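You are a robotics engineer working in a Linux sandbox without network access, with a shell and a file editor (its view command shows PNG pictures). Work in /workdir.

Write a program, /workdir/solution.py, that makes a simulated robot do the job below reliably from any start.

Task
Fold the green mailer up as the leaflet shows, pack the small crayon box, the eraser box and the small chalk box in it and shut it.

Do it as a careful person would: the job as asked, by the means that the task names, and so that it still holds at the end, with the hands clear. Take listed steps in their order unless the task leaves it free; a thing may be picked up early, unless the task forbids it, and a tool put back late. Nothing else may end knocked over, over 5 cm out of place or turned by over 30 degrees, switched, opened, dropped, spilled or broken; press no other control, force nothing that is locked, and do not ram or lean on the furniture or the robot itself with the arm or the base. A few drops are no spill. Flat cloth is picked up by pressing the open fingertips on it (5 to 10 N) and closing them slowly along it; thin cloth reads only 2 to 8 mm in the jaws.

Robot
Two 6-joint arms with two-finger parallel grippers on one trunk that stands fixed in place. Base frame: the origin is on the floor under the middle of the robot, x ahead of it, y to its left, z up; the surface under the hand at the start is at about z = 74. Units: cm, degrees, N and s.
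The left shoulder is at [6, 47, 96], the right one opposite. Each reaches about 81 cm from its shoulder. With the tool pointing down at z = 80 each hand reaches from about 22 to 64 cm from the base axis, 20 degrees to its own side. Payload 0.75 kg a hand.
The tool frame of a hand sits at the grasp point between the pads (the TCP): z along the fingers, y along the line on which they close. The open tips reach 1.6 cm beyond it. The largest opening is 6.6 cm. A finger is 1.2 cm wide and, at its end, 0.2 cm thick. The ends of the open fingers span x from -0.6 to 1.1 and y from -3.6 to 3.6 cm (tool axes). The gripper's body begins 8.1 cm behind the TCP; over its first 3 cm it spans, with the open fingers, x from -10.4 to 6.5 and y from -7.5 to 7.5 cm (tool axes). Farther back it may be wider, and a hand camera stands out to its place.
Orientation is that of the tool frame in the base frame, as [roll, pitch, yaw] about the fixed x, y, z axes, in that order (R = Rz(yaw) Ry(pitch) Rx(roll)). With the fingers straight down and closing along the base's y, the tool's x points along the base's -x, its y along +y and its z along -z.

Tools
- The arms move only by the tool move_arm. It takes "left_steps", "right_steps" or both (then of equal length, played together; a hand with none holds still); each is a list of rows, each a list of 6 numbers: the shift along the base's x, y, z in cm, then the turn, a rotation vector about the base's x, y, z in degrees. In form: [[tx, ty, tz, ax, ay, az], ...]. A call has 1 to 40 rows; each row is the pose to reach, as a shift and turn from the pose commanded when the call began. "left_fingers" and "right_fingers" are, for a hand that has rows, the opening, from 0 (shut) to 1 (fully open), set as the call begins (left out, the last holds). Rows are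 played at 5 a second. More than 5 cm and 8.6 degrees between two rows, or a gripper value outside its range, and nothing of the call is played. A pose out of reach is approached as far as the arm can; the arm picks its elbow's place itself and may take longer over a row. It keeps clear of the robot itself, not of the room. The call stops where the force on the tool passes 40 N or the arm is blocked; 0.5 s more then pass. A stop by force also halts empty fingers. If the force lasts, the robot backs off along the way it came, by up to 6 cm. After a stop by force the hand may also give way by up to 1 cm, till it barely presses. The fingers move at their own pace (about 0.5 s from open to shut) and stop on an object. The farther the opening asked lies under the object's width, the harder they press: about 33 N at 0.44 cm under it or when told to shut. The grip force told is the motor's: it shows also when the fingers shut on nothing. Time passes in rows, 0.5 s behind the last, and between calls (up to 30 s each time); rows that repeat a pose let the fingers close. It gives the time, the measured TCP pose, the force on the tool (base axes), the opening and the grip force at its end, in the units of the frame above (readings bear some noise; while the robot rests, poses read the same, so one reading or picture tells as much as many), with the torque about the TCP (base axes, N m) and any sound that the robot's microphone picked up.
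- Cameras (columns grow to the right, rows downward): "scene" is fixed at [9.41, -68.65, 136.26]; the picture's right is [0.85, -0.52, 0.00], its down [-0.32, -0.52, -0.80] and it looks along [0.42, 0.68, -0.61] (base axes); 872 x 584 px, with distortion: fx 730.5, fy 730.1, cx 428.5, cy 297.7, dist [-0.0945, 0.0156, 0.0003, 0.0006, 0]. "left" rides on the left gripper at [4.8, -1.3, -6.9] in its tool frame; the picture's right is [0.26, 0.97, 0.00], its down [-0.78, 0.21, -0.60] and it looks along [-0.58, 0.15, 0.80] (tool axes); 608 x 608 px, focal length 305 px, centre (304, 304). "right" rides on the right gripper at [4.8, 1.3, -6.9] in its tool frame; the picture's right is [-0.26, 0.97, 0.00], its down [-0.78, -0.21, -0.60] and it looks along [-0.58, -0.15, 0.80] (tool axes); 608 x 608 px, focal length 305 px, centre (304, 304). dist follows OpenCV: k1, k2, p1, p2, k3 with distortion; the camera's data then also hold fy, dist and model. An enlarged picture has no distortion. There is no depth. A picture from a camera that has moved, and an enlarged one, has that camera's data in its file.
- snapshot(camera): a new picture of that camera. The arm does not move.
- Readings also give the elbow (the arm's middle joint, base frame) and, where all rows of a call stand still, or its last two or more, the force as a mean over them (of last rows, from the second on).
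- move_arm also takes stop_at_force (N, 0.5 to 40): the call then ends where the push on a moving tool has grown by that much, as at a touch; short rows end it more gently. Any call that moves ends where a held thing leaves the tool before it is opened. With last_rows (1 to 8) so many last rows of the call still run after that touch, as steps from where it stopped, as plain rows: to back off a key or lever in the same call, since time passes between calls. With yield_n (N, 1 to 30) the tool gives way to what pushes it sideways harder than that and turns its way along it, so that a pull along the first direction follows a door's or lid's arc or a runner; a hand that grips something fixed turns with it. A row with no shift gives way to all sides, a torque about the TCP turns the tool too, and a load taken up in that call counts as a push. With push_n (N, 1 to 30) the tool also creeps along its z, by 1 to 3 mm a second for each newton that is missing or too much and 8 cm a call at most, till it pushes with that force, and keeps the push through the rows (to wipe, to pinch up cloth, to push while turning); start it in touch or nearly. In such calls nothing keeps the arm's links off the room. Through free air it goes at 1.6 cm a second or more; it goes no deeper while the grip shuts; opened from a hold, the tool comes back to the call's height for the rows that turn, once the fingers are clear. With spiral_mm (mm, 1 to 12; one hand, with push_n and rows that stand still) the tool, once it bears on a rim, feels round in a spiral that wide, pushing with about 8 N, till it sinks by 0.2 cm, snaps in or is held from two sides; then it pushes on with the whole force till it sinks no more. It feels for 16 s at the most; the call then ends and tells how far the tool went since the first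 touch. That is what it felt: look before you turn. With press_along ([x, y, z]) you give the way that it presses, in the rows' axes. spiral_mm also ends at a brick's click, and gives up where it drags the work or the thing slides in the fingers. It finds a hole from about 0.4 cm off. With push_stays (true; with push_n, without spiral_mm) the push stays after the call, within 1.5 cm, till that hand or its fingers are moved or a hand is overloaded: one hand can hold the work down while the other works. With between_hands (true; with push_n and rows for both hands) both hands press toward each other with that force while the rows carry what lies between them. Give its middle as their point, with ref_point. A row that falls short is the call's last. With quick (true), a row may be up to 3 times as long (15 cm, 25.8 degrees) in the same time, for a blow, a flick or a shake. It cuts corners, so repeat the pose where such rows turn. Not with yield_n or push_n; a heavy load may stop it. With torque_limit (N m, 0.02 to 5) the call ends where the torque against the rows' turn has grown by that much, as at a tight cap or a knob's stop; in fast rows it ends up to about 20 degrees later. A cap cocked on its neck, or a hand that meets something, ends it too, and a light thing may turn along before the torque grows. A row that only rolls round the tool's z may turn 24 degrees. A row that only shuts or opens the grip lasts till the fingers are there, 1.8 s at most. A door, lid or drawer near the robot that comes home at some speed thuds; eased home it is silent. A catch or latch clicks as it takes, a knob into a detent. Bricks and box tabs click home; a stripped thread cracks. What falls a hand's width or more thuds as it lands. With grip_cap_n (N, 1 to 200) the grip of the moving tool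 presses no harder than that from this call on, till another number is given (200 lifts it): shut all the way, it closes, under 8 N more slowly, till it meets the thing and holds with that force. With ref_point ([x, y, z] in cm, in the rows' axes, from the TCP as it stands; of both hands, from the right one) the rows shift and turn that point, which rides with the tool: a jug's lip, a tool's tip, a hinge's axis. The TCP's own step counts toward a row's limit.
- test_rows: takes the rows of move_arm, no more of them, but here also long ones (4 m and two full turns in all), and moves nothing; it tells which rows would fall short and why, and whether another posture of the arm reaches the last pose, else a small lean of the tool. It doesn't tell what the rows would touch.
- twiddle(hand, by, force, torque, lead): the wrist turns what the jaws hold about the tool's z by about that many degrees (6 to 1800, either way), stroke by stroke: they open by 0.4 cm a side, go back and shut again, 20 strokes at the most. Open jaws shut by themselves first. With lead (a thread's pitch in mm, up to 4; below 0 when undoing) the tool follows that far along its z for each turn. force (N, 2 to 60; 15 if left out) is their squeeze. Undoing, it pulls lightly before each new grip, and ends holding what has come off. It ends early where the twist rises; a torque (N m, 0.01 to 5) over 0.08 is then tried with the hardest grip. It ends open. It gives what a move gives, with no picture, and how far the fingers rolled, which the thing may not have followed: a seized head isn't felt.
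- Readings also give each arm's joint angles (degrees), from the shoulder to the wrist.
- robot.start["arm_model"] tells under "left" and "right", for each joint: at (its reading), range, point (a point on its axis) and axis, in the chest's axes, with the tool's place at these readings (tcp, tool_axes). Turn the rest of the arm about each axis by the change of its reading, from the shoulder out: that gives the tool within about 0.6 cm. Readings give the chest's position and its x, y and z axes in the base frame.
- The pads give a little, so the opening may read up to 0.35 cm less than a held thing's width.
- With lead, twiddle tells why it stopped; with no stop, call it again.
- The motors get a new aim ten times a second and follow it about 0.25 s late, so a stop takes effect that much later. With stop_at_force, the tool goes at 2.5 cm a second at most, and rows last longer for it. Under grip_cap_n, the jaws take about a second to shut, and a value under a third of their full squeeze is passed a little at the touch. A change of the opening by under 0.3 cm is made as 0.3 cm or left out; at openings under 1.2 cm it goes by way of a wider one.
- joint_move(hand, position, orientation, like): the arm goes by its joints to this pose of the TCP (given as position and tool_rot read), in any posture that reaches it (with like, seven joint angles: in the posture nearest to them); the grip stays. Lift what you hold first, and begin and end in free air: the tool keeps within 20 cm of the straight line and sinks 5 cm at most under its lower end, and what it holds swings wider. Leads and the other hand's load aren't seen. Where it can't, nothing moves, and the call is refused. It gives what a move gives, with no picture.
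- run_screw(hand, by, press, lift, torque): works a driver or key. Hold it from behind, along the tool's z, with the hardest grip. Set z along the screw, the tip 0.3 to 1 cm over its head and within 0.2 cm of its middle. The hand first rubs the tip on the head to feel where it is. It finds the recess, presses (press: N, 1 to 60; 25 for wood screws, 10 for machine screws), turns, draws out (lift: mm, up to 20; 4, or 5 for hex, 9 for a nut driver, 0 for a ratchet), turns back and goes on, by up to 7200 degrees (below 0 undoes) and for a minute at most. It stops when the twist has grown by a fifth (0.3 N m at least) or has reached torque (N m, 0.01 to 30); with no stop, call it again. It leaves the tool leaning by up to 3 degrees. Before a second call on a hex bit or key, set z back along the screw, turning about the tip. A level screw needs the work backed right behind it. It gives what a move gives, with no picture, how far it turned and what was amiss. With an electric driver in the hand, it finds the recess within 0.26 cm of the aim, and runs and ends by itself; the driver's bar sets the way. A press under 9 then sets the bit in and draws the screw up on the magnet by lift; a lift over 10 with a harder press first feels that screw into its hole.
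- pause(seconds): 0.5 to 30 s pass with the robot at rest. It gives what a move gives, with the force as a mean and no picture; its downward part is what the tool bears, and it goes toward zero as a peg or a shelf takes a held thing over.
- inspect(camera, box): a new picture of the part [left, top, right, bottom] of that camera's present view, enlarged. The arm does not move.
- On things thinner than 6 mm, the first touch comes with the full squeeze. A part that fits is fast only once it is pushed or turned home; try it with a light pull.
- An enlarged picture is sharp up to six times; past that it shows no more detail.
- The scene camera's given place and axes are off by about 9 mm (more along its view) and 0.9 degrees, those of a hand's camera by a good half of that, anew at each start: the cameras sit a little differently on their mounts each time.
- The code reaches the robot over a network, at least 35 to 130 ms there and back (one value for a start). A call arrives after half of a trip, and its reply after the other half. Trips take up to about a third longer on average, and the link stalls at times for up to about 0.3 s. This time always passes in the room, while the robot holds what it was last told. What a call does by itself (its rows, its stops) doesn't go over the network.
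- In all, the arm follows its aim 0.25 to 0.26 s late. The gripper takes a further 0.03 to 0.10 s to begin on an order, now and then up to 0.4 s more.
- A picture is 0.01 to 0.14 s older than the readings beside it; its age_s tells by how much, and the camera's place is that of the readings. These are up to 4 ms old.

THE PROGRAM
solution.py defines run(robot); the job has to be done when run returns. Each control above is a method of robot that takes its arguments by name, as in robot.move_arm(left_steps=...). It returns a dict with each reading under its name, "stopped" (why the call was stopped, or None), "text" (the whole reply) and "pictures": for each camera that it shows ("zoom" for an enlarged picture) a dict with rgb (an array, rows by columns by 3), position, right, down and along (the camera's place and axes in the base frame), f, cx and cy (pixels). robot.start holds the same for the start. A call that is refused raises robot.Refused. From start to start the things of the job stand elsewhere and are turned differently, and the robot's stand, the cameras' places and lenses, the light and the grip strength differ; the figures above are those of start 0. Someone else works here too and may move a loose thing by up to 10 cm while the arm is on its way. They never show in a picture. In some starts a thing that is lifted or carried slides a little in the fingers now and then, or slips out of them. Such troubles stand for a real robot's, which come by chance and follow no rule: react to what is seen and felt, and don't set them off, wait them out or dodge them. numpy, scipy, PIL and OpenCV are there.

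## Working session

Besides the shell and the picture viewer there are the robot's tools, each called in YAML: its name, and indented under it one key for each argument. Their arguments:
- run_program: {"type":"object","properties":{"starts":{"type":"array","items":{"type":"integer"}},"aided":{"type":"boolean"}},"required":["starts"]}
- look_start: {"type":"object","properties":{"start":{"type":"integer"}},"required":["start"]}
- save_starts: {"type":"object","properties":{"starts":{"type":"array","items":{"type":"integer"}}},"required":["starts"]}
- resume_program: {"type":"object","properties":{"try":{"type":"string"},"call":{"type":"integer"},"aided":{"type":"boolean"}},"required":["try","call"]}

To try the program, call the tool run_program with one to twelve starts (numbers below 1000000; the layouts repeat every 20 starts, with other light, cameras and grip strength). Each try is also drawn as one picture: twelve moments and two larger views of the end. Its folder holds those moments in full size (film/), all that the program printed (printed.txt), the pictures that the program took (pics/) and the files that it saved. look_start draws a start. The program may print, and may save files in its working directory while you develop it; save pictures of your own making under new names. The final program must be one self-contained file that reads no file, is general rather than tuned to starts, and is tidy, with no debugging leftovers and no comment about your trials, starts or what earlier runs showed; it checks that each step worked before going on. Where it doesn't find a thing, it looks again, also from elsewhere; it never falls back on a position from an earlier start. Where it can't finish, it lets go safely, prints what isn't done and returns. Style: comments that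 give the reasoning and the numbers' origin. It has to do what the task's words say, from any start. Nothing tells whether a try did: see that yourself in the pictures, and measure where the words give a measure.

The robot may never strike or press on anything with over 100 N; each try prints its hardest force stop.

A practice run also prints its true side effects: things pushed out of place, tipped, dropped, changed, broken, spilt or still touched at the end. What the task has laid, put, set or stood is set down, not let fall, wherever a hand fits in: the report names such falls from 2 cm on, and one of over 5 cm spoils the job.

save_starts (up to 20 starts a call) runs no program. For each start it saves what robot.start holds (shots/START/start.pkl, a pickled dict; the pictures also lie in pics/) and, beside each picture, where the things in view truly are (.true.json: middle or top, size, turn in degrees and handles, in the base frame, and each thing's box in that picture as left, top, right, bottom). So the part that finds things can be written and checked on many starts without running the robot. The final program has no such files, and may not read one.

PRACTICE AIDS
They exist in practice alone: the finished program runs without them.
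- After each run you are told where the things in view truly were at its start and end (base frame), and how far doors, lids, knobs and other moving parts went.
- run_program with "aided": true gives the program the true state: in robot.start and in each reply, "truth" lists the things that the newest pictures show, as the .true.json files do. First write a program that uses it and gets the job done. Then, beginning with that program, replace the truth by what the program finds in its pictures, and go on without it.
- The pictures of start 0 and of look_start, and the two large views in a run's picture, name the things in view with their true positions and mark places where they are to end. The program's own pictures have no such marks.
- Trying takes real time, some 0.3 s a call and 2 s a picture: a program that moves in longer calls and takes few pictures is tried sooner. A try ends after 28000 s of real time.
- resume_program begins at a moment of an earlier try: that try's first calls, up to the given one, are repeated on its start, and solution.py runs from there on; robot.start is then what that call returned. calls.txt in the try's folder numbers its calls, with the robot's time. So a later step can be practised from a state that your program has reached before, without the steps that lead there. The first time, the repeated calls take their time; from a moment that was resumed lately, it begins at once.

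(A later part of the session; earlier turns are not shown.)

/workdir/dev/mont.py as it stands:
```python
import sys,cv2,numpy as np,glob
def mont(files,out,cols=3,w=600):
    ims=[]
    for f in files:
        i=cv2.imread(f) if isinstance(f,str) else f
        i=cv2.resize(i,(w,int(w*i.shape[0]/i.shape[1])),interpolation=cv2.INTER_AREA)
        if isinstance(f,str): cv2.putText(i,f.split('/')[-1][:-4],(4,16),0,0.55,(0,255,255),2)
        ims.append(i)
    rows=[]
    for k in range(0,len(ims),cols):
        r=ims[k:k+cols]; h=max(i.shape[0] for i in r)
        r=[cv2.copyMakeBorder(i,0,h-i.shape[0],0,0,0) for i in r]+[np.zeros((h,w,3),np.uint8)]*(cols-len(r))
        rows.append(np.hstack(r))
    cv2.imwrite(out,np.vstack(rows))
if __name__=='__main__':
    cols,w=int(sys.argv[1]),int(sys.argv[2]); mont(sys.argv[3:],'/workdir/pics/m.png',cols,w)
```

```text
truly, at the start (base frame, cm): green mailer middle [36.0, -18.8, 74.1], turned -99.0 degrees; small crayon box middle [46.8, 13.6, 75.2], turned -129.0 degrees; green mailer inside top [36.4, -18.8, 74.3], turned -99.0 degrees; eraser box middle [40.4, 19.3, 75.2], turned -129.0 degrees; small chalk box middle [34.4, 24.6, 75.2], turned -129.0 degrees; supply tray middle [40.4, 19.3, 74.5], turned -132.0 degrees; green mailer front wall middle [28.0, -17.5, 74.1], turned to 0.0 degrees (shut 90.0, open 0.0); green mailer left front ear middle [29.9, -6.5, 74.1], turned to -0.0 degrees (shut 90.0, open 0.0); green mailer left outer wall middle [37.8, -6.7, 74.1], turned to -0.0 degrees (shut 90.0, open 0.0); green mailer left wall top middle [38.3, -3.5, 74.1], turned to -0.0 degrees (shut 90.0, open 0.0); green mailer back wall middle [43.9, -20.0, 74.1], turned to -0.0 degrees (shut 90.0, open 0.0); green mailer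 left inner wall middle [38.8, -0.4, 74.1], turned to -0.0 degrees (shut 90.0, open 0.0); green mailer left back ear middle [45.5, -8.9, 74.1], turned to 0.0 degrees (shut 90.0, open 0.0); green mailer right front ear middle [26.4, -28.7, 74.1], turned to -0.0 degrees (shut 90.0, open 0.0); green mailer right outer wall middle [34.1, -30.9, 74.1], turned to -0.0 degrees (shut 90.0, open 0.0); green mailer right back ear middle [42.1, -31.1, 74.1], turned to 0.0 degrees (shut 90.0, open 0.0)
truly, at the end (base frame, cm): green mailer middle [33.0, -10.5, 74.1], turned -72.0 degrees; green mailer left wall top middle [30.2, -1.9, 79.9], turned to 93.7 degrees (shut 90.0, open 0.0); green mailer right wall top middle [35.8, -19.0, 79.9], turned to 93.5 degrees (shut 90.0, open 0.0); green mailer left outer wall middle [30.1, -1.6, 77.1], turned to 89.5 degrees (shut 90.0, open 0.0); green mailer right outer wall middle [35.9, -19.4, 77.1], turned to 89.5 degrees (shut 90.0, open 0.0); green mailer left inner wall middle [30.3, -2.2, 77.1], turned to 85.6 degrees (shut 90.0, open 0.0); green mailer right inner wall middle [35.6, -18.7, 77.1], turned to 85.7 degrees (shut 90.0, open 0.0); green mailer left lid wing middle [30.6, -2.7, 77.6], turned to 93.1 degrees (shut 90.0, open 0.0); green mailer right lid wing middle [35.6, -18.1, 77.6], turned to 93.8 degrees (shut 90.0, open 0.0); supply tray middle [40.3, 19.3, 74.5], turned -132.0 degrees; green mailer lid middle [33.0, -10.4, 79.7], turned to 91.5 degrees (shut 90.0, open 0.0); green mailer back wall middle [37.8, -8.9, 77.1], turned to 91.1 degrees (shut 90.0, open 0.0); green mailer tuck flap middle [28.3, -12.0, 76.9], turned to 88.0 degrees (shut 90.0, open 0.0); green mailer front wall middle [28.0, -12.1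, 77.0], turned to 89.3 degrees (shut 90.0, open 0.0); day cup middle [46.0, -57.4, 75.5], turned -90.0 degrees; day cup middle [53.0, -55.3, 75.5], turned -90.0 degrees
truly, parts that move: green mailer front wall turns from 90 (shut) to 0 (open) degrees: 0 at the start, 0 to 143.4 on the way, 89.3 at the end; green mailer left front ear turns from 90 (shut) to 0 (open) degrees: -0 at the start, -14.6 to 146.7 on the way, 89.4 at the end; green mailer left outer wall turns from 90 (shut) to 0 (open) degrees: -0 at the start, -0.2 to 90.5 on the way, 89.5 at the end; green mailer left wall top turns from 90 (shut) to 0 (open) degrees: -0 at the start, -0 to 99.4 on the way, 93.7 at the end; green mailer back wall turns from 90 (shut) to 0 (open) degrees: -0 at the start, -0.1 to 138.6 on the way, 91.1 at the end; green mailer left inner wall turns from 90 (shut) to 0 (open) degrees: -0 at the start, -0 to 110.1 on the way, 85.6 at the end; green mailer left back ear turns from 90 (shut) to 0 (open) degrees: 0 at the start, -1.2 to 131.4 on the way, 89.4 at the end; green mailer right front ear turns from 90 (shut) to 0 (open) degrees: -0 at the start, -14.6 to 148.1 on the way, 89.4 at the end
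The mailer is folded, packed and shut.

start 61: the program ran to its end; ended at 1044 s after 504 calls; force stops 0; side effects: none; picture: runs/081_start61/film.png
truly, at the start (base frame, cm): green mailer middle [39.0, -4.9, 74.1], turned -78.0 degrees; small crayon box middle [35.2, 31.2, 75.2], turned 69.0 degrees; green mailer inside top [39.3, -4.9, 74.3], turned -78.0 degrees; eraser box middle [43.1, 27.6, 75.2], turned 69.0 degrees; small chalk box middle [50.4, 24.3, 75.2], turned 69.0 degrees; green mailer left front ear middle [28.8, 4.3, 74.1], turned to -0.0 degrees (shut 90.0, open 0.0); green mailer front wall middle [31.1, -6.7, 74.1], turned to 0.0 degrees (shut 90.0, open 0.0); green mailer left outer wall middle [36.3, 7.0, 74.1], turned to -0.0 degrees (shut 90.0, open 0.0); supply tray middle [43.1, 27.6, 74.5], turned 66.0 degrees; green mailer left wall top middle [35.6, 10.2, 74.1], turned to -0.0 degrees (shut 90.0, open 0.0); green mailer left inner wall middle [34.9, 13.3, 74.1], turned to -0.0 degrees (shut 90.0, open 0.0); green mailer right front ear middle [33.7, -17.6, 74.1], turned to -0.0 degrees (shut 90.0, open 0.0); green mailer left back ear middle [44.2, 7.7, 74.1], turned to 0.0 degrees (shut 90.0, open 0.0); green mailer back wall middle [46.8, -3.2, 74.1], turned to -0.0 degrees (shut 90.0, open 0.0); green mailer right outer wall middle [41.6, -16.9, 74.1], turned to -0.0 degrees (shut 90.0, open 0.0); green mailer right wall top middle [42.3, -20.1, 74.1], turned to -0.0 degrees (shut 90.0, open 0.0)
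truly, at the end (base frame, cm): green mailer right wall top middle [35.9, -19.4, 79.9], turned to 93.5 degrees (shut 90.0, open 0.0); green mailer left wall top middle [30.5, -2.2, 79.9], turned to 93.8 degrees (shut 90.0, open 0.0); green mailer right outer wall middle [36.0, -19.8, 77.1], turned to 89.5 degrees (shut 90.0, open 0.0); green mailer left outer wall middle [30.4, -1.9, 77.1], turned to 89.5 degrees (shut 90.0, open 0.0); green mailer right inner wall middle [35.8, -19.1, 77.1], turned to 85.8 degrees (shut 90.0, open 0.0); green mailer right lid wing middle [35.7, -18.5, 77.7], turned to 94.3 degrees (shut 90.0, open 0.0); green mailer left inner wall middle [30.6, -2.6, 77.1], turned to 85.5 degrees (shut 90.0, open 0.0); green mailer left lid wing middle [30.9, -3.3, 77.7], turned to 98.1 degrees (shut 90.0, open 0.0); green mailer lid middle [33.2, -10.8, 79.8], turned to 90.8 degrees (shut 90.0, open 0.0); day cup middle [51.0, -47.4, 75.5], turned -90.0 degrees; green mailer back wall middle [38.0, -9.3, 77.1], turned to 91.2 degrees (shut 90.0, open 0.0); green mailer tuck flap middle [28.5, -12.3, 77.0], turned to 88.7 degrees (shut 90.0, open 0.0); green mailer front wall middle [28.2, -12.4, 77.0], turned to 89.2 degrees (shut 90.0, open 0.0); day cup middle [58.0, -45.3, 75.5], turned -90.0 degrees; supply tray middle [43.1, 27.6, 74.5], turned 66.0 degrees; day cup middle [51.0, -54.7, 75.5], turned -90.0 degrees
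truly, parts that move: green mailer left front ear turns from 90 (shut) to 0 (open) degrees: -0 at the start, -13.8 to 147.5 on the way, 89.4 at the end; green mailer front wall turns from 90 (shut) to 0 (open) degrees: 0 at the start, 0 to 143 on the way, 89.2 at the end; green mailer left outer wall turns from 90 (shut) to 0 (open) degrees: -0 at the start, -0 to 90.5 on the way, 89.5 at the end; green mailer left wall top turns from 90 (shut) to 0 (open) degrees: -0 at the start, -0 to 99.5 on the way, 93.8 at the end; green mailer left inner wall turns from 90 (shut) to 0 (open) degrees: -0 at the start, -0.1 to 110.4 on the way, 85.5 at the end; green mailer right front ear turns from 90 (shut) to 0 (open) degrees: -0 at the start, -13.8 to 149.6 on the way, 89.4 at the end; green mailer left back ear turns from 90 (shut) to 0 (open) degrees: 0 at the start, -1.1 to 132.6 on the way, 89.5 at the end; green mailer back wall turns from 90 (shut) to 0 (open) degrees: -0 at the start, -0.1 to 138 on the way, 91.2 at the end
The mailer is folded, packed and shut.

start 62: the program ran to its end; ended at 1069 s after 542 calls; force stops 0; side effects: none; picture: runs/081_start62/film.png
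truly, at the start (base frame, cm): green mailer middle [34.3, -12.4, 74.1], turned -92.0 degrees; small crayon box middle [48.3, 23.2, 75.2], turned -99.0 degrees; green mailer inside top [34.7, -12.4, 74.3], turned -92.0 degrees; eraser box middle [39.9, 25.0, 75.2], turned -99.0 degrees; small chalk box middle [32.1, 26.8, 75.2], turned -99.0 degrees; green mailer left outer wall middle [34.7, -0.1, 74.1], turned to -0.0 degrees (shut 90.0, open 0.0); green mailer front wall middle [26.3, -12.1, 74.1], turned to 0.0 degrees (shut 90.0, open 0.0); green mailer back wall middle [42.4, -12.6, 74.1], turned to -0.0 degrees (shut 90.0, open 0.0); green mailer left front ear middle [26.8, -0.9, 74.1], turned to -0.0 degrees (shut 90.0, open 0.0); green mailer left back ear middle [42.6, -1.4, 74.1], turned to 0.0 degrees (shut 90.0, open 0.0); green mailer left wall top middle [34.8, 3.1, 74.1], turned to -0.0 degrees (shut 90.0, open 0.0); green mailer left inner wall middle [34.9, 6.3, 74.1], turned to -0.0 degrees (shut 90.0, open 0.0); green mailer right outer wall middle [34.0, -24.6, 74.1], turned to -0.0 degrees (shut 90.0, open 0.0); green mailer lid middle [50.3, -12.8, 74.1], turned to -0.0 degrees (shut 90.0, open 0.0); green mailer left lid wing middle [50.6, -2.5, 74.1], turned to 0.0 degrees (shut 90.0, open 0.0); supply tray middle [39.9, 25.0, 74.5], turned -102.0 degrees
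truly, at the end (base frame, cm): green mailer right wall top middle [36.2, -19.1, 79.9], turned to 93.5 degrees (shut 90.0, open 0.0); green mailer left wall top middle [30.6, -1.9, 79.9], turned to 93.7 degrees (shut 90.0, open 0.0); green mailer right outer wall middle [36.3, -19.4, 77.1], turned to 89.5 degrees (shut 90.0, open 0.0); green mailer left outer wall middle [30.5, -1.6, 77.1], turned to 89.5 degrees (shut 90.0, open 0.0); green mailer right inner wall middle [36.0, -18.7, 77.1], turned to 85.8 degrees (shut 90.0, open 0.0); green mailer right lid wing middle [36.0, -18.1, 77.6], turned to 93.5 degrees (shut 90.0, open 0.0); green mailer left inner wall middle [30.8, -2.2, 77.1], turned to 85.6 degrees (shut 90.0, open 0.0); green mailer left lid wing middle [31.1, -2.9, 77.6], turned to 98.3 degrees (shut 90.0, open 0.0); green mailer lid middle [33.4, -10.5, 79.7], turned to 91.4 degrees (shut 90.0, open 0.0); green mailer tuck flap middle [28.7, -12.0, 76.9], turned to 88.1 degrees (shut 90.0, open 0.0); green mailer front wall middle [28.5, -12.0, 77.0], turned to 89.2 degrees (shut 90.0, open 0.0); green mailer back wall middle [38.2, -8.9, 77.1], turned to 91.2 degrees (shut 90.0, open 0.0); supply tray middle [39.9, 25.0, 74.5], turned -102.0 degrees; day cup middle [46.0, -52.4, 75.5], turned -90.0 degrees; day cup middle [53.0, -50.3, 75.5], turned -90.0 degrees; timer battery middle [61.0, -51.7, 76.9], turned -90.0 degrees
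truly, parts that move: green mailer left outer wall turns from 90 (shut) to 0 (open) degrees: -0 at the start, -0 to 90.5 on the way, 89.5 at the end; green mailer front wall turns from 90 (shut) to 0 (open) degrees: 0 at the start, 0 to 143.4 on the way, 89.2 at the end; green mailer back wall turns from 90 (shut) to 0 (open) degrees: -0 at the start, -0.1 to 138.7 on the way, 91.2 at the end; green mailer left front ear turns from 90 (shut) to 0 (open) degrees: -0 at the start, -14.6 to 143.7 on the way, 89.4 at the end; green mailer left back ear turns from 90 (shut) to 0 (open) degrees: 0 at the start, -1.1 to 133.8 on the way, 89.5 at the end; green mailer left wall top turns from 90 (shut) to 0 (open) degrees: -0 at the start, -0 to 99.5 on the way, 93.7 at the end; green mailer left inner wall turns from 90 (shut) to 0 (open) degrees: -0 at the start, -0.1 to 110.3 on the way, 85.6 at the end; green mailer right outer wall turns from 90 (shut) to 0 (open) degrees: -0 at the start, -0 to 90.5 on the way, 89.5 at the end
Trouble at 'pack the crayon box': stopped in row 5 (left hand): the held thing left the tool; the commanded pose is now the measured one
The mailer is folded, packed and shut.

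start 63: the program ran to its end; ended at 1016 s after 519 calls; force stops 0; side effects: none; picture: runs/081_start63/film.png
truly, at the start (base frame, cm): green mailer middle [36.9, -20.0, 74.1], turned -102.0 degrees; small crayon box middle [51.8, 23.3, 75.2], turned -27.0 degrees; green mailer inside top [37.3, -20.1, 74.3], turned -102.0 degrees; eraser box middle [47.4, 15.9, 75.2], turned -27.0 degrees; small chalk box middle [43.4, 8.9, 75.2], turned -27.0 degrees; green mailer front wall middle [29.1, -18.4, 74.1], turned to 0.0 degrees (shut 90.0, open 0.0); green mailer left front ear middle [31.4, -7.5, 74.1], turned to -0.0 degrees (shut 90.0, open 0.0); green mailer left outer wall middle [39.4, -8.0, 74.1], turned to -0.0 degrees (shut 90.0, open 0.0); green mailer left wall top middle [40.0, -4.9, 74.1], turned to -0.0 degrees (shut 90.0, open 0.0); green mailer left inner wall middle [40.7, -1.8, 74.1], turned to -0.0 degrees (shut 90.0, open 0.0); green mailer back wall middle [44.9, -21.7, 74.1], turned to -0.0 degrees (shut 90.0, open 0.0); green mailer left back ear middle [46.9, -10.6, 74.1], turned to 0.0 degrees (shut 90.0, open 0.0); supply tray middle [47.4, 15.9, 74.5], turned -30.0 degrees; green mailer right front ear middle [27.0, -29.5, 74.1], turned to -0.0 degrees (shut 90.0, open 0.0); green mailer right outer wall middle [34.5, -32.0, 74.1], turned to -0.0 degrees (shut 90.0, open 0.0); green mailer right back ear middle [42.5, -32.6, 74.1], turned to 0.0 degrees (shut 90.0, open 0.0)
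truly, at the end (base frame, cm): green mailer right wall top middle [36.0, -18.8, 79.9], turned to 93.4 degrees (shut 90.0, open 0.0); green mailer left wall top middle [30.8, -1.5, 79.9], turned to 93.8 degrees (shut 90.0, open 0.0); green mailer right outer wall middle [36.1, -19.1, 77.1], turned to 89.5 degrees (shut 90.0, open 0.0); green mailer left outer wall middle [30.7, -1.2, 77.1], turned to 89.5 degrees (shut 90.0, open 0.0); green mailer right lid wing middle [35.9, -18.0, 77.6], turned to 90.5 degrees (shut 90.0, open 0.0); green mailer right inner wall middle [35.9, -18.5, 77.1], turned to 85.9 degrees (shut 90.0, open 0.0); green mailer left inner wall middle [30.9, -1.9, 77.1], turned to 85.5 degrees (shut 90.0, open 0.0); green mailer left lid wing middle [31.2, -2.4, 77.6], turned to 91.9 degrees (shut 90.0, open 0.0); green mailer lid middle [33.5, -10.2, 79.7], turned to 91.5 degrees (shut 90.0, open 0.0); green mailer back wall middle [38.3, -8.7, 77.1], turned to 91.1 degrees (shut 90.0, open 0.0); green mailer tuck flap middle [28.8, -11.6, 76.9], turned to 88.0 degrees (shut 90.0, open 0.0); green mailer front wall middle [28.5, -11.7, 77.0], turned to 89.4 degrees (shut 90.0, open 0.0); supply tray middle [47.4, 16.2, 74.5], turned -31.0 degrees; day cup middle [51.0, -62.4, 75.5], turned -90.0 degrees; mailer leaflet middle [76.8, -23.3, 87.3], turned -95.0 degrees; day cup middle [58.0, -60.3, 75.5], turned -90.0 degrees
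truly, parts that move: green mailer front wall turns from 90 (shut) to 0 (open) degrees: 0 at the start, 0 to 142.2 on the way, 89.4 at the end; green mailer left front ear turns from 90 (shut) to 0 (open) degrees: -0 at the start, -11.9 to 144.8 on the way, 89.4 at the end; green mailer left outer wall turns from 90 (shut) to 0 (open) degrees: -0 at the start, -0 to 90.5 on the way, 89.5 at the end; green mailer left wall top turns from 90 (shut) to 0 (open) degrees: -0 at the start, -0 to 99.5 on the way, 93.8 at the end; green mailer left inner wall turns from 90 (shut) to 0 (open) degrees: -0 at the start, -0.1 to 110 on the way, 85.5 at the end; green mailer back wall turns from 90 (shut) to 0 (open) degrees: -0 at the start, -0 to 139.7 on the way, 91.1 at the end; green mailer left back ear turns from 90 (shut) to 0 (open) degrees: 0 at the start, -1.1 to 132.1 on the way, 89.4 at the end; green mailer right front ear turns from 90 (shut) to 0 (open) degrees: -0 at the start, -11.9 to 144.1 on the way, 89.4 at the end
The mailer is folded, packed and shut.
```

View /workdir/runs/081_start58/film.png

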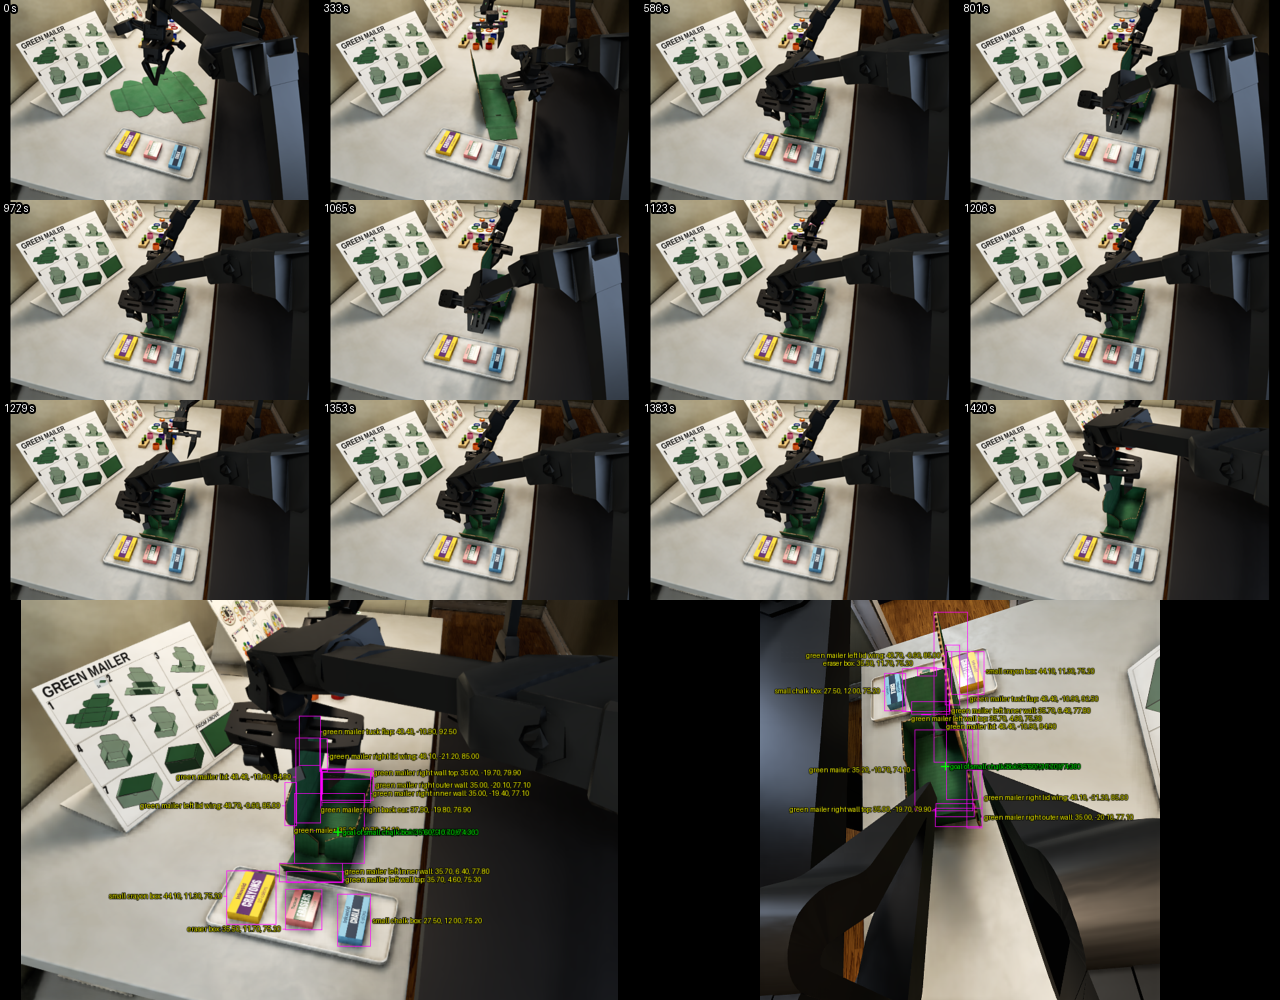

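```bash
cd /workdir; cat src/i_sides.py
```

```text
from h_walls import *

# ----------------------------------------------------------------------------------------------
# Ears and side walls: one hand holds the mailer, the other works at its own end
# ----------------------------------------------------------------------------------------------

# For each wall's ear: the hand's lean, the height of the push, and (ear's angle, hand's turn) on the way.
EAR_PATHS = {"back": (50, 1.3, ((-25, 15), (0, 15), (45, 10), (90, 0), (115, -6), (136, -12))),
             "front": (30, 2.3, ((-25, 10), (0, 10), (45, 5), (90, 0), (115, 0), (134, 0), (146, 0)))}


def ear_name(wall, side):
    return "ear" + wall[0].upper() + END[side]


def ear_push(side, wall, wall_angle, angle, yaw):
    lean, height, _ = EAR_PATHS[wall]
    toward, ear = 1 if wall == "back" else -1, ear_name(wall, "right")
    point = folded({wall: wall_angle, ear: angle})[ear]((9 + 3.7, toward * (5.15 + height), -0.55))
    return sided(side, Pose(point, rz(toward * yaw) @ ry(lean) @ CAM_RIGHT))


def fold_ears(work, side):
    """Shut fingers push each ear to 135 degrees, from where it springs back to about 76."""
    ears = [ear_name(wall, side) for wall in EAR_PATHS]
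    for _ in range(3):
        todo = [wall for wall in EAR_PATHS if work.angles[ear_name(wall, side)] < 55]
        if not todo:
            return
        # The mailer is turned so that the working wrist stays clear of its stops and of its straight pose.
        work.hold(OTHER[side], "front", on_table(33, -20.3, -95 if side == "left" else -88))
        work.approach(side, sided(side, WATCH), FULL_OPENING, "back", *ears)
        for wall in todo:
            path = [ear_push(side, wall, work.angles[wall], *k) for k in EAR_PATHS[wall][2]]
            work.go({side: work.route(side, backed(path[0], 6)) + path[:1]}, {side: 0}, free=True)
            work.go({side: path[1:]}, step=1.5)
            work.go({side: path[-1].shifted(work.lag(side, 0.8))}, rest=SETTING_ROWS)
            work.go({side: path[4:1:-1] + [backed(path[2], 8)]}, step=1.5, free=True)
            work.angles[ear_name(wall, side)] = 0.58 * EAR_PATHS[wall][2][-1][0]
        work.watch(side)
        work.look(*ears)
    raise Trouble(f"the {side} ears do not stay in")


def under_flap(side, x, z):
    return sided(side, finger_at((x, -1.5, z), ry(45) @ CAM_FRONT, FULL_OPENING, (1, 0, 0)))


def raise_flap(work, side):
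    """The holding hand tips the mailer by 9 degrees, so that a finger gets under the flap. That finger stands
    the outer wall up and bends the rest over its top. It pushes close to the top, so that the first of the two
    creases there takes the fold: only then will the inner wall reach down to its slot."""
    holder, end = OTHER[side], END[side]
    work.approach(side, under_flap(side, 24, 8), FULL_OPENING, "front")
    level, edge = work.at(holder), vec(-9.3, 0, 0)
    tipped = sided(side, Pose(edge, ry(-9)) @ Pose(-edge) @ sided(side, level.shifted(0, 0, 0.5)))
    work.go({holder: tipped, side: under_flap(side, 24.5, 2.6)}, step=1.5)
    work.go({side: under_flap(side, 19.6, 2.8)}, step=1.5)
    arc = [under_flap(side, 9.3 + r * cos(a), r * sin(a)) for a, r in ((22, 10.3), (38, 9.6), (55, 8.9), (72, 8.4), (88, 8.3))]
    over = [under_flap(side, 9.3 - 2.7 * sin(a), 5.84 + 2.7 * cos(a)) for a in (25, 50, 75, 96)]
    work.go({holder: level, side: arc[0]}, step=1)
    work.go({side: arc[1:] + over}, step=1.5)
    work.go({side: over[-1].shifted(work.lag(side, 0.5) * (1, 0, 1))}, rest=SETTING_ROWS)
    work.go({side: [under_flap(side, *k) for k in ((7.4, 7.7), (9.3, 8.4), (13, 7.5), (19, 8))]}, step=2.5, free=True)
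    work.angles.update({"outer" + end: 50, "top" + end: 55, "inner" + end: 8})


def astride(side, x, z, opening=FULL_OPENING, lean=0, roll=0, finger=-1):
    """The fingers on both sides of the side wall, placed by the inner (-1) or the outer (1) one. A hand that
    leans has to roll as well, or its wrist would meet its stop."""
    point = (x, -1.8 - (finger > 0) * roll / 18, z)
    return sided(side, finger_at(point, ry(lean) @ rz(-roll) @ CAM_BACK, opening, (finger, 0, 0)))


def lay_over(work, side):
    """The inner finger pushes on the flap, so that the outer wall stands up and the rest lies over the ears."""
    rest, top, inner = (work.angles[name + END[side]] for name in ("outer", "top", "inner"))

    def on_inner(outer, lean, roll):
        x, _, z = folded(dict(outerR=outer, topR=top, innerR=inner))["innerR"]((19.0, 0, -0.3))
        return astride(side, x, z, lean=lean, roll=roll)

    start = on_inner(rest - 25, 8, 24)
    work.travel(side, start.shifted(-2 * SIDE[side], 0, 2), FULL_OPENING)
    path = [start, on_inner(rest, 8, 15), on_inner(rest / 2 + 48, 5, 0), on_inner(96, 5, 0), astride(side, 5.9, 4.9, lean=6)]
    work.go({side: path}, step=1.5)


def lay_over_curled(work, side):
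    """A flap that has sprung out again stays curled, and pressing on it would drag the ears along.
    So the outer finger stands the wall up, while the inner one passes over the flap."""
    x, _, z = folded(dict(outerR=work.angles["outer" + END[side]]))["outerR"]((15.14, 0, 0))
    start, nearly = (astride(side, *k, lean=20, roll=27, finger=1) for k in ((x + 0.7, z - 0.7), (10.6, 4.6)))
    work.travel(side, start.shifted(0, 0, 4), FULL_OPENING)
    work.go({side: [start, nearly]}, step=1)
    work.go({side: astride(side, 9.4, 4.6, 3.9, 14, 14, finger=1)}, {side: 3.9}, step=1)


def clamp(work, side):
    """The jaws press the inner wall against the outer one; both and the ears between them then read 0.85 cm.
    Its tab drags on the bottom and has to rise by 0.4 cm: so they grip low, and rock to lift the inner pad."""
    hand = work.hands[side]
    for _ in range(4):
        height = 0.9 + np.clip(work.lag(side, 2)[2], -0.5, 0)
        work.go({side: astride(side, 8.45, height, 0.85, -5)}, {side: 0}, step=1, rest=3, grip_cap_n=200)
        if hand.opening > 1.15:
            work.go({side: astride(side, 8.45, 1.0, 0.85, 7)}, step=1, rest=2)
        if not 1.15 < hand.opening < 3:
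            break
        work.go({side: astride(side, 8.45, height, 0.85, 0)}, {side: hand.opening + 0.8}, step=1, rest=2)
    return 0.6 < hand.opening <= 1.15


def draw_down(work, side):
    """With a light grip the pads slide down the two walls, and take the inner one along till its tab clicks."""
    hand = work.hands[side]
    work.go({side: astride(side, 8.45, 0.9 - hand.depth(14), 0.85, -5)}, {side: 0}, step=0.5, rest=3, grip_cap_n=10)
    for squeeze in (12, 18):
        if "click" in work.heard:
            return
        work.go({side: astride(side, 8.45, 0.9, 0.85)}, {side: 1.6}, step=1, rest=2)
        work.go({side: astride(side, 8.45, 2.0, 0.85, 4)}, step=1)
        work.go({side: work.at(side)}, {side: 0}, rest=5, grip_cap_n=squeeze)
        work.go({side: astride(side, 8.45, 1.2 - hand.depth(1.4 * squeeze), 0.85, -6)}, step=0.5, rest=2)


def roll_flap(work, side):
    """The inner finger pushes the inner wall down inside, and the jaws clamp it and draw it home."""
    end, hand = END[side], work.hands[side]
    (lay_over_curled if side in work.curled else lay_over)(work, side)
    work.curled.add(side)
    work.go({side: [astride(side, 5.9, 4.6, 3.9, 3), astride(side, 6.1, 1.6, 3.9)]}, {side: 3.9}, step=1)
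    work.go({side: astride(side, 6.9, 0.9, 2.8, -5)}, {side: 2.8}, step=1)
    if clamp(work, side):
        draw_down(work, side)
    work.go({side: work.tip(side)}, {side: hand.opening + 2.2}, step=1, rest=2, grip_cap_n=200)
    work.go({side: [astride(side, 8.3, 8, 0.85), astride(side, 15, 10, 0.85, 10, 20)]}, free=True)
    work.angles.update({"outer" + end: 90, "top" + end: 80, "inner" + end: 100, "earF" + end: 90, "earB" + end: 90})


def press_home(work, side):
    """A press on the wall's top drives the tab through its slot; it clicks 0.5 cm below the first touch."""
    def above(x, z):
        return sided(side, Pose((x, -1.5, z), ry(50) @ CAM_FRONT))

    work.go({side: work.route(side, above(9, 8.5)) + [above(7.4, 6.3)]}, {side: 0}, free=True)
    work.go({side: above(7.4, 5.2 - work.hands[side].depth(12))}, step=0.5, rest=2)
    work.go({side: [above(7.4, 6.5), above(9, 8.5)]}, step=1.5, free=True)
    work.angles.update({"top" + END[side]: 88, "inner" + END[side]: 92})


def fold_side(work, side):
    holder, end = OTHER[side], END[side]
    creases = [name + end for name in ("outer", "top", "inner")]
    work.heard = ""
    for _ in range(4):
        if work.angles["outer" + end] < 35:
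            work.hold(holder, "lid", on_table(33, -20.3, -93))
            raise_flap(work, side)
        # With its flap up the mailer can come nearer to the tray, and so into the left arm's reach.
        work.hold(holder, "lid", on_table(33, -20.3, -93) if side == "right" else on_table(35, -10, -90))
        work.approach(side, sided(side, WATCH), 6.6, "front", *creases)
        if 35 <= work.angles["outer" + end] < 80:
            roll_flap(work, side)
            work.watch(side)
            work.look("front", *creases, or_else=[dict(zip(creases, (51, 48, 62)))])
        if work.angles["outer" + end] >= 80:
            press_home(work, side)
            if "click" in work.heard:
                return
            set_front_upright(work, side)
    raise Trouble(f"the {side} side wall does not click home")


def set_front_upright(work, side):
    """The tab only finds its slot while the front wall stands upright, and that may have sunk outward."""
    def before(y, z):
        return sided(side, Pose((6, y, z), ry(15) @ CAM_BACK))

    work.go({side: work.route(side, before(-8.5, 7.5)) + [before(-8.5, 4.5)]}, {side: 0}, free=True)
    work.go({side: before(-5.7, 4.5)}, step=1, rest=2)
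    work.go({side: [before(-8, 4.5), before(-8, 9)]}, step=2, free=True)
    work.angles["front"] = 90
```

```bash
cd /workdir; awk '{print}' runs/081_start58/calls.txt | sed -n '195,300p' | grep -v move_arm | tr '\n' ';'; echo; ls runs/081_start58/pics | sed -n '1,400p' | grep png | tr '\n' ' ' | cut -c1-3000; cat dev/pic.py
```

```text
195 352.3 s snapshot;205 386.3 s snapshot;206 386.4 s snapshot;212 408.0 s snapshot;213 408.2 s snapshot;214 408.3 s snapshot;220 416.0 s snapshot;221 416.1 s snapshot;231 450.1 s snapshot;232 450.2 s snapshot;238 471.3 s snapshot;239 471.4 s snapshot;240 471.5 s snapshot;246 484.0 s snapshot;247 484.1 s snapshot;255 505.0 s snapshot;256 505.2 s snapshot;266 527.7 s snapshot;267 527.8 s snapshot;275 553.2 s snapshot;276 553.3 s snapshot;277 553.4 s snapshot;282 561.9 s snapshot;283 562.1 s snapshot;292 585.8 s snapshot;293 585.9 s snapshot;296 592.5 s snapshot;297 592.6 s snapshot;
000_left.png 000_right.png 000_scene.png 002_scene.png 004_left.png 008_right.png 012_right.png 015_right.png 017_right.png 020_right.png 022_right.png 025_right.png 027_right.png 030_right.png 034_left.png 036_left.png 039_left.png 041_left.png 044_left.png 046_left.png 049_left.png 051_left.png 054_scene.png 057_scene.png 058_left.png 059_right.png 066_scene.png 067_left.png 068_right.png 072_scene.png 073_left.png 074_right.png 089_scene.png 090_left.png 091_right.png 107_scene.png 108_left.png 109_right.png 125_scene.png 126_left.png 127_right.png 142_scene.png 143_left.png 144_right.png 152_scene.png 153_left.png 154_right.png 158_scene.png 159_left.png 160_right.png 171_scene.png 172_left.png 173_right.png 189_scene.png 190_left.png 191_right.png 203_scene.png 204_left.png 205_right.png 215_scene.png 216_left.png 217_right.png 219_scene.png 220_left.png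 221_right.png 227_scene.png 228_left.png 239_scene.png 240_left.png 247_scene.png 248_left.png 249_right.png 255_scene.png 256_right.png 267_scene.png 268_right.png 274_scene.png 275_left.png 276_right.png 282_scene.png 283_right.png 291_scene.png 292_right.png 302_scene.png 303_right.png 311_scene.png 312_left.png 313_right.png 318_scene.png 319_left.png 328_scene.png 329_left.png 332_scene.png 333_left.png 342_scene.png 343_left.png 346_scene.png 347_left.png 356_scene.png 357_left.png 360_scene.png 361_left.png 370_scene.png 371_left.png 374_scene.png 376_scene.png 377_left.png 378_right.png 380_scene.png 381_left.png 382_right.png 388_scene.png 389_left.png 398_scene.png 399_left.png 402_scene.png 403_left.png 412_scene.png 413_left.png 416_scene.png 417_left.png 426_scene.png 427_left.png 430_scene.png 431_left.png 440_scene.png 441_left.png 444_scene.png 446_scene.png 447_left.png 448_right.png 450_scene.png 451_left.png 452_right.png 458_scene.png 459_left.png 468_scene.png 469_left.png 472_scene.png 473_left.png 482_scene.png 483_left.png 486_scene.png 487_left.png 496_scene.png 497_left.png 500_scene.png 501_left.png 510_scene.png 511_left.png 514_scene.png 516_scene.png 517_left.png 518_right.png 520_scene.png 521_left.png 522_right.png 528_scene.png 529_left.png 538_scene.png 539_left.png 542_scene.png 543_left.png 552_scene.png 553_left.png 556_scene.png 557_left.png 566_scene.png 567_left.png 570_scene.png 571_left.png 580_scene.png 581_left.png 584_scene.png 586_scene.png 587_left.png 588_right.png 590_scene.png 591_left.png 592_right.png 598_scene.png 599_left.png 608_scene.png 609_left.png 612_scene.png 613_left.png 622_scene.png 623_left.png 626_scene.png 627_left.png 636_scene.png 637_left.png 640_scene.png 641_left.png 650_scene.png 651_left.png 654_scene.png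 656_scene.png 657_left.png 658_right.png 
import glob,os
def pic(d,call):
    """file of the last picture taken at or before this call"""
    calls=[l.split() for l in open(f'{d}/texts.txt') if l.startswith('--- ')]
    snaps=[int(c[1]) for c in calls if c[2] in('snapshot','inspect')]
    files=sorted([f for f in glob.glob(f'{d}/pics/*.png') if not os.path.basename(f).startswith('000_')],key=lambda s:int(os.path.basename(s).split('_')[0]))[-len(snaps):]
    return [f for s,f in zip(snaps,files) if s<=call][-1]
if __name__=='__main__':
    import sys
    for a in sys.argv[2:]: print(pic(sys.argv[1],int(a)))
```

```bash
cd /workdir; P=runs/081_start58/pics; python3 dev/mont.py 3 480 $P/311_scene.png $P/318_scene.png $P/319_left.png $P/328_scene.png $P/329_left.png $P/332_scene.png $P/333_left.png $P/342_scene.png $P/343_left.png; sed -n '262,300p' runs/081_start58/calls.txt | tr '\n' ';'
```

```text
262 520.0 s move_arm;263 521.3 s move_arm;264 523.9 s move_arm;265 527.7 s move_arm;266 527.7 s snapshot;267 527.8 s snapshot;268 533.9 s move_arm;269 535.5 s move_arm;270 537.0 s move_arm;271 538.4 s move_arm;272 540.2 s move_arm;273 547.4 s move_arm;274 553.1 s move_arm;275 553.2 s snapshot;276 553.3 s snapshot;277 553.4 s snapshot;278 555.6 s move_arm;279 557.0 s move_arm;280 557.9 s move_arm;281 561.9 s move_arm;282 561.9 s snapshot;283 562.1 s snapshot;284 563.9 s move_arm;285 565.5 s move_arm;286 567.5 s move_arm;287 570.8 s move_arm;288 576.4 s move_arm;289 579.0 s move_arm;290 581.1 s move_arm;291 585.7 s move_arm;292 585.8 s snapshot;293 585.9 s snapshot;294 588.5 s move_arm;295 592.5 s move_arm;296 592.5 s snapshot;297 592.6 s snapshot;298 594.6 s move_arm;299 596.2 s move_arm;300 598.0 s move_arm;
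```

View /workdir/pics/m.png

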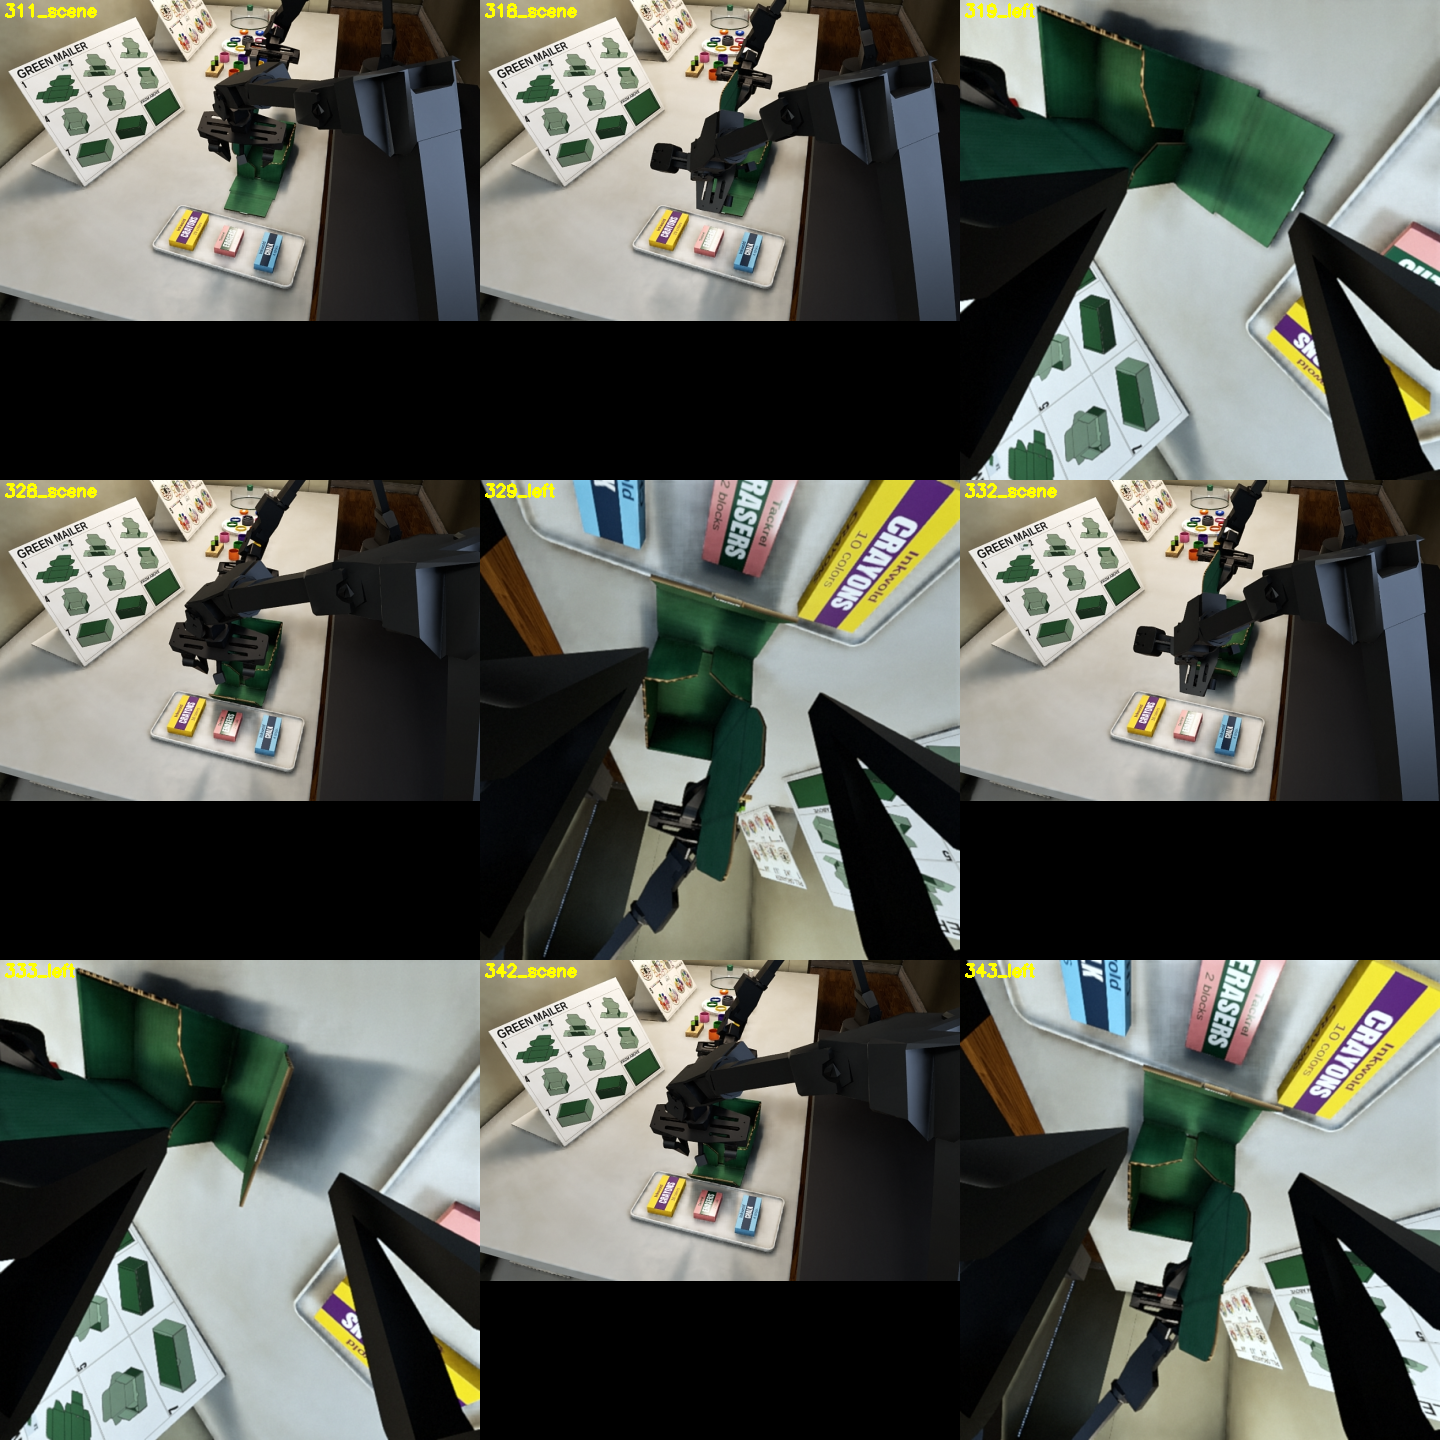

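```bash
cd /workdir; cat > solution.py <<'E'
def run(robot):
    print({k:v for k,v in robot.start.items() if k not in ('pictures','truth','arm_model')})
    for c in ('scene','left','right'):
        r=robot.snapshot(camera=c)
        for t in r.get('truth',[]):
            if 'left' in t['name'] or t['name'] in('green mailer','supply tray','green mailer lid','green mailer back wall'): print(c,t['name'],t.get('centre'),t.get('now'),t.get('yaw'),t.get('tilt'))
E
```

```text
(no output)
```

resume_program:
  try: "081_start58"
  call: 285
  aided: true

```text
start 58: the program ran to its end; ended at 566 s after 3 calls; force stops 0; side effects: kit mailer lid is still touched; picture: runs/082_start58/film.png
truly, at the start (base frame, cm): green mailer middle [36.1, -26.6, 74.1], turned -58.0 degrees; small crayon box middle [44.1, 9.0, 75.2], turned -94.0 degrees; green mailer inside top [36.5, -26.3, 74.3], turned -58.0 degrees; eraser box middle [35.6, 10.0, 75.2], turned -94.0 degrees; small chalk box middle [27.6, 10.9, 75.2], turned -94.0 degrees; supply tray middle [35.6, 10.0, 74.5], turned -97.0 degrees; green mailer left lid wing middle [44.1, -9.3, 74.1], turned to 0.0 degrees (shut 90.0, open 0.0); green mailer left inner wall middle [26.2, -10.8, 74.1], turned to -0.0 degrees (shut 90.0, open 0.0); green mailer left back ear middle [36.8, -12.8, 74.1], turned to 0.0 degrees (shut 90.0, open 0.0); green mailer left outer wall middle [29.6, -16.2, 74.1], turned to -0.0 degrees (shut 90.0, open 0.0); green mailer left wall top middle [27.9, -13.5, 74.1], turned to -0.0 degrees (shut 90.0, open 0.0); green mailer left front ear middle [23.5, -21.3, 74.1], turned to -0.0 degrees (shut 90.0, open 0.0); green mailer front wall middle [29.4, -30.8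, 74.1], turned to 0.0 degrees (shut 90.0, open 0.0); green mailer back wall middle [43.0, -22.2, 74.1], turned to -0.0 degrees (shut 90.0, open 0.0); green mailer lid middle [49.6, -18.0, 74.1], turned to -0.0 degrees (shut 90.0, open 0.0); green mailer right outer wall middle [42.7, -36.9, 74.1], turned to -0.0 degrees (shut 90.0, open 0.0)
truly, at the end (base frame, cm): green mailer middle [33.7, -20.9, 75.6], turned -93.0 degrees; small crayon box middle [44.1, 9.0, 75.2], turned -94.0 degrees; eraser box middle [35.6, 10.0, 75.2], turned -94.0 degrees; small chalk box middle [27.6, 10.9, 75.2], turned -94.0 degrees; green mailer right lid wing middle [37.9, -33.0, 84.7], turned to 0.3 degrees (shut 90.0, open 0.0); green mailer left inner wall middle [34.8, -2.5, 78.5], turned to -0.0 degrees (shut 90.0, open 0.0); green mailer left wall top middle [34.6, -5.6, 78.0], turned to 0.2 degrees (shut 90.0, open 0.0); green mailer right wall top middle [33.1, -30.7, 79.9], turned to 94.1 degrees (shut 90.0, open 0.0); green mailer right back ear middle [36.0, -30.4, 77.0], turned to 89.4 degrees (shut 90.0, open 0.0); green mailer left outer wall middle [34.4, -8.8, 77.5], turned to 0.7 degrees (shut 90.0, open 0.0); green mailer right inner wall middle [33.2, -29.9, 77.2], turned to 85.2 degrees (shut 90.0, open 0.0); green mailer right outer wall middle [33.1, -30.6, 77.1], turned to 89.5 degrees (shut 90.0, open 0.0); green mailer lid middle [38.6, -22.8, 86.3], turned to 2.0 degrees (shut 90.0, open 0.0); green mailer left front ear middle [31.2, -12.1, 79.7], turned to 85.4 degrees (shut 90.0, open 0.0); green mailer left back ear middle [37.2, -12.1, 79.8], turned to 75.1 degrees (shut 90.0, open 0.0); green mailer back wall middle [38.8, -21.7, 78.5], turned to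 89.8 degrees (shut 90.0, open 0.0)
truly, parts that move: green mailer left lid wing turns from 90 (shut) to 0 (open) degrees: 0 at the start, 0 to 0.2 on the way, 0.1 at the end; green mailer left inner wall turns from 90 (shut) to 0 (open) degrees: -0 at the start, -0.1 to -0 on the way, -0 at the end; green mailer left back ear turns from 90 (shut) to 0 (open) degrees: 0 at the start, -1.1 to 134.4 on the way, 75.1 at the end; green mailer left outer wall turns from 90 (shut) to 0 (open) degrees: -0 at the start, -0 to 9 on the way, 0.7 at the end; green mailer left wall top turns from 90 (shut) to 0 (open) degrees: -0 at the start, -0 to 0.3 on the way, 0.2 at the end; green mailer left front ear turns from 90 (shut) to 0 (open) degrees: -0 at the start, -11.2 to 147.1 on the way, 85.4 at the end; green mailer front wall turns from 90 (shut) to 0 (open) degrees: 0 at the start, 0 to 141.8 on the way, 88.4 at the end; green mailer back wall turns from 90 (shut) to 0 (open) degrees: -0 at the start, -0.1 to 138.4 on the way, 89.8 at the end
e: 32.8\nright_joint angles: [-3.6, 26.3, 0.0, 130.9, 79.2, 64.5, 24.6]\nright_elbow: [24.6, -48.2, 120.29]\nleft joints allow a turn about the tool's z of: [160.0, -180.0]\nchest position: [-0.01, 0.01, 95.99]\nchest axes: [[1.0, 0.0, 0.0], [0.0, 1.0, 0.0], [0.0, 0.0, 1.0]]", 'clock': 565.5, 'left_position': [35.04, -1.43, 80.97], 'left_tool_rot': [-133.8, -2.7, -177.7], 'left_force': [-3.5, 3.4, 2.4], 'left_wrist_torque': [-0.01, -0.04, 0.03], 'left_grip_width': 6.57, 'left_gripper_force': 0.0, 'left_joint angles': [49.4, 38.5, 0.0, 96.0, 76.7, 29.1, -12.1], 'left_elbow': [21.2, 29.31, 115.79], 'right_position': [37.52, -31.22, 83.39], 'right_tool_rot': [178.4, -62.4, 87.4], 'right_force': [-1.8, 0.2, 2.2], 'right_wrist_torque':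 [-0.18, 0.05, -0.04], 'right_grip_width': 0.19, 'right_gripper_force': 32.8, 'right_joint angles': [-3.6, 26.3, 0.0, 130.9, 79.2, 64.5, 24.6], 'right_elbow': [24.6, -48.2, 120.29], "left joints allow a turn about the tool's z of": [160.0, -180.0], 'chest position': [-0.01, 0.01, 95.99], 'chest axes': [[1.0, 0.0, 0.0], [0.0, 1.0, 0.0], [0.0, 0.0, 1.0]]}
scene green mailer [33.7, -20.9, 75.6] None -93.0 9
scene green mailer left inner wall [34.8, -2.5, 78.5] -0.0 None None
scene green mailer left wall top [34.6, -5.6, 78.0] 0.2 None None
scene green mailer left outer wall [34.4, -8.8, 77.5] 0.7 None None
scene green mailer lid [38.6, -22.8, 86.3] 2.0 None None
scene green mailer left front ear [31.2, -12.1, 79.7] 85.4 None None
scene green mailer left back ear [37.2, -12.1, 79.8] 75.1 None None
left green mailer [33.7, -20.9, 75.6] None -93.0 9
left green mailer left inner wall [34.8, -2.5, 78.5] -0.0 None None
left green mailer left wall top [34.6, -5.6, 78.0] 0.2 None None
left green mailer left outer wall [34.4, -8.8, 77.5] 0.7 None None
left green mailer lid [38.6, -22.8, 86.3] 2.0 None None
left green mailer left front ear [31.2, -12.1, 79.7] 85.4 None None
left green mailer left back ear [37.2, -12.1, 79.8] 75.1 None None
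right green mailer [33.7, -20.9, 75.6] None -93.0 9
right green mailer left inner wall [34.8, -2.5, 78.5] -0.0 None None
right green mailer left wall top [34.6, -5.6, 78.0] 0.2 None None
right green mailer left outer wall [34.4, -8.8, 77.5] 0.7 None None
right green mailer lid [38.6, -22.8, 86.3] 2.0 None None
right green mailer left front ear [31.2, -12.1, 79.7] 85.4 None None
right green mailer left back ear [37.2, -12.1, 79.8] 75.1 None None
right green mailer back wall [38.8, -21.7, 78.5] 89.8 None None
```

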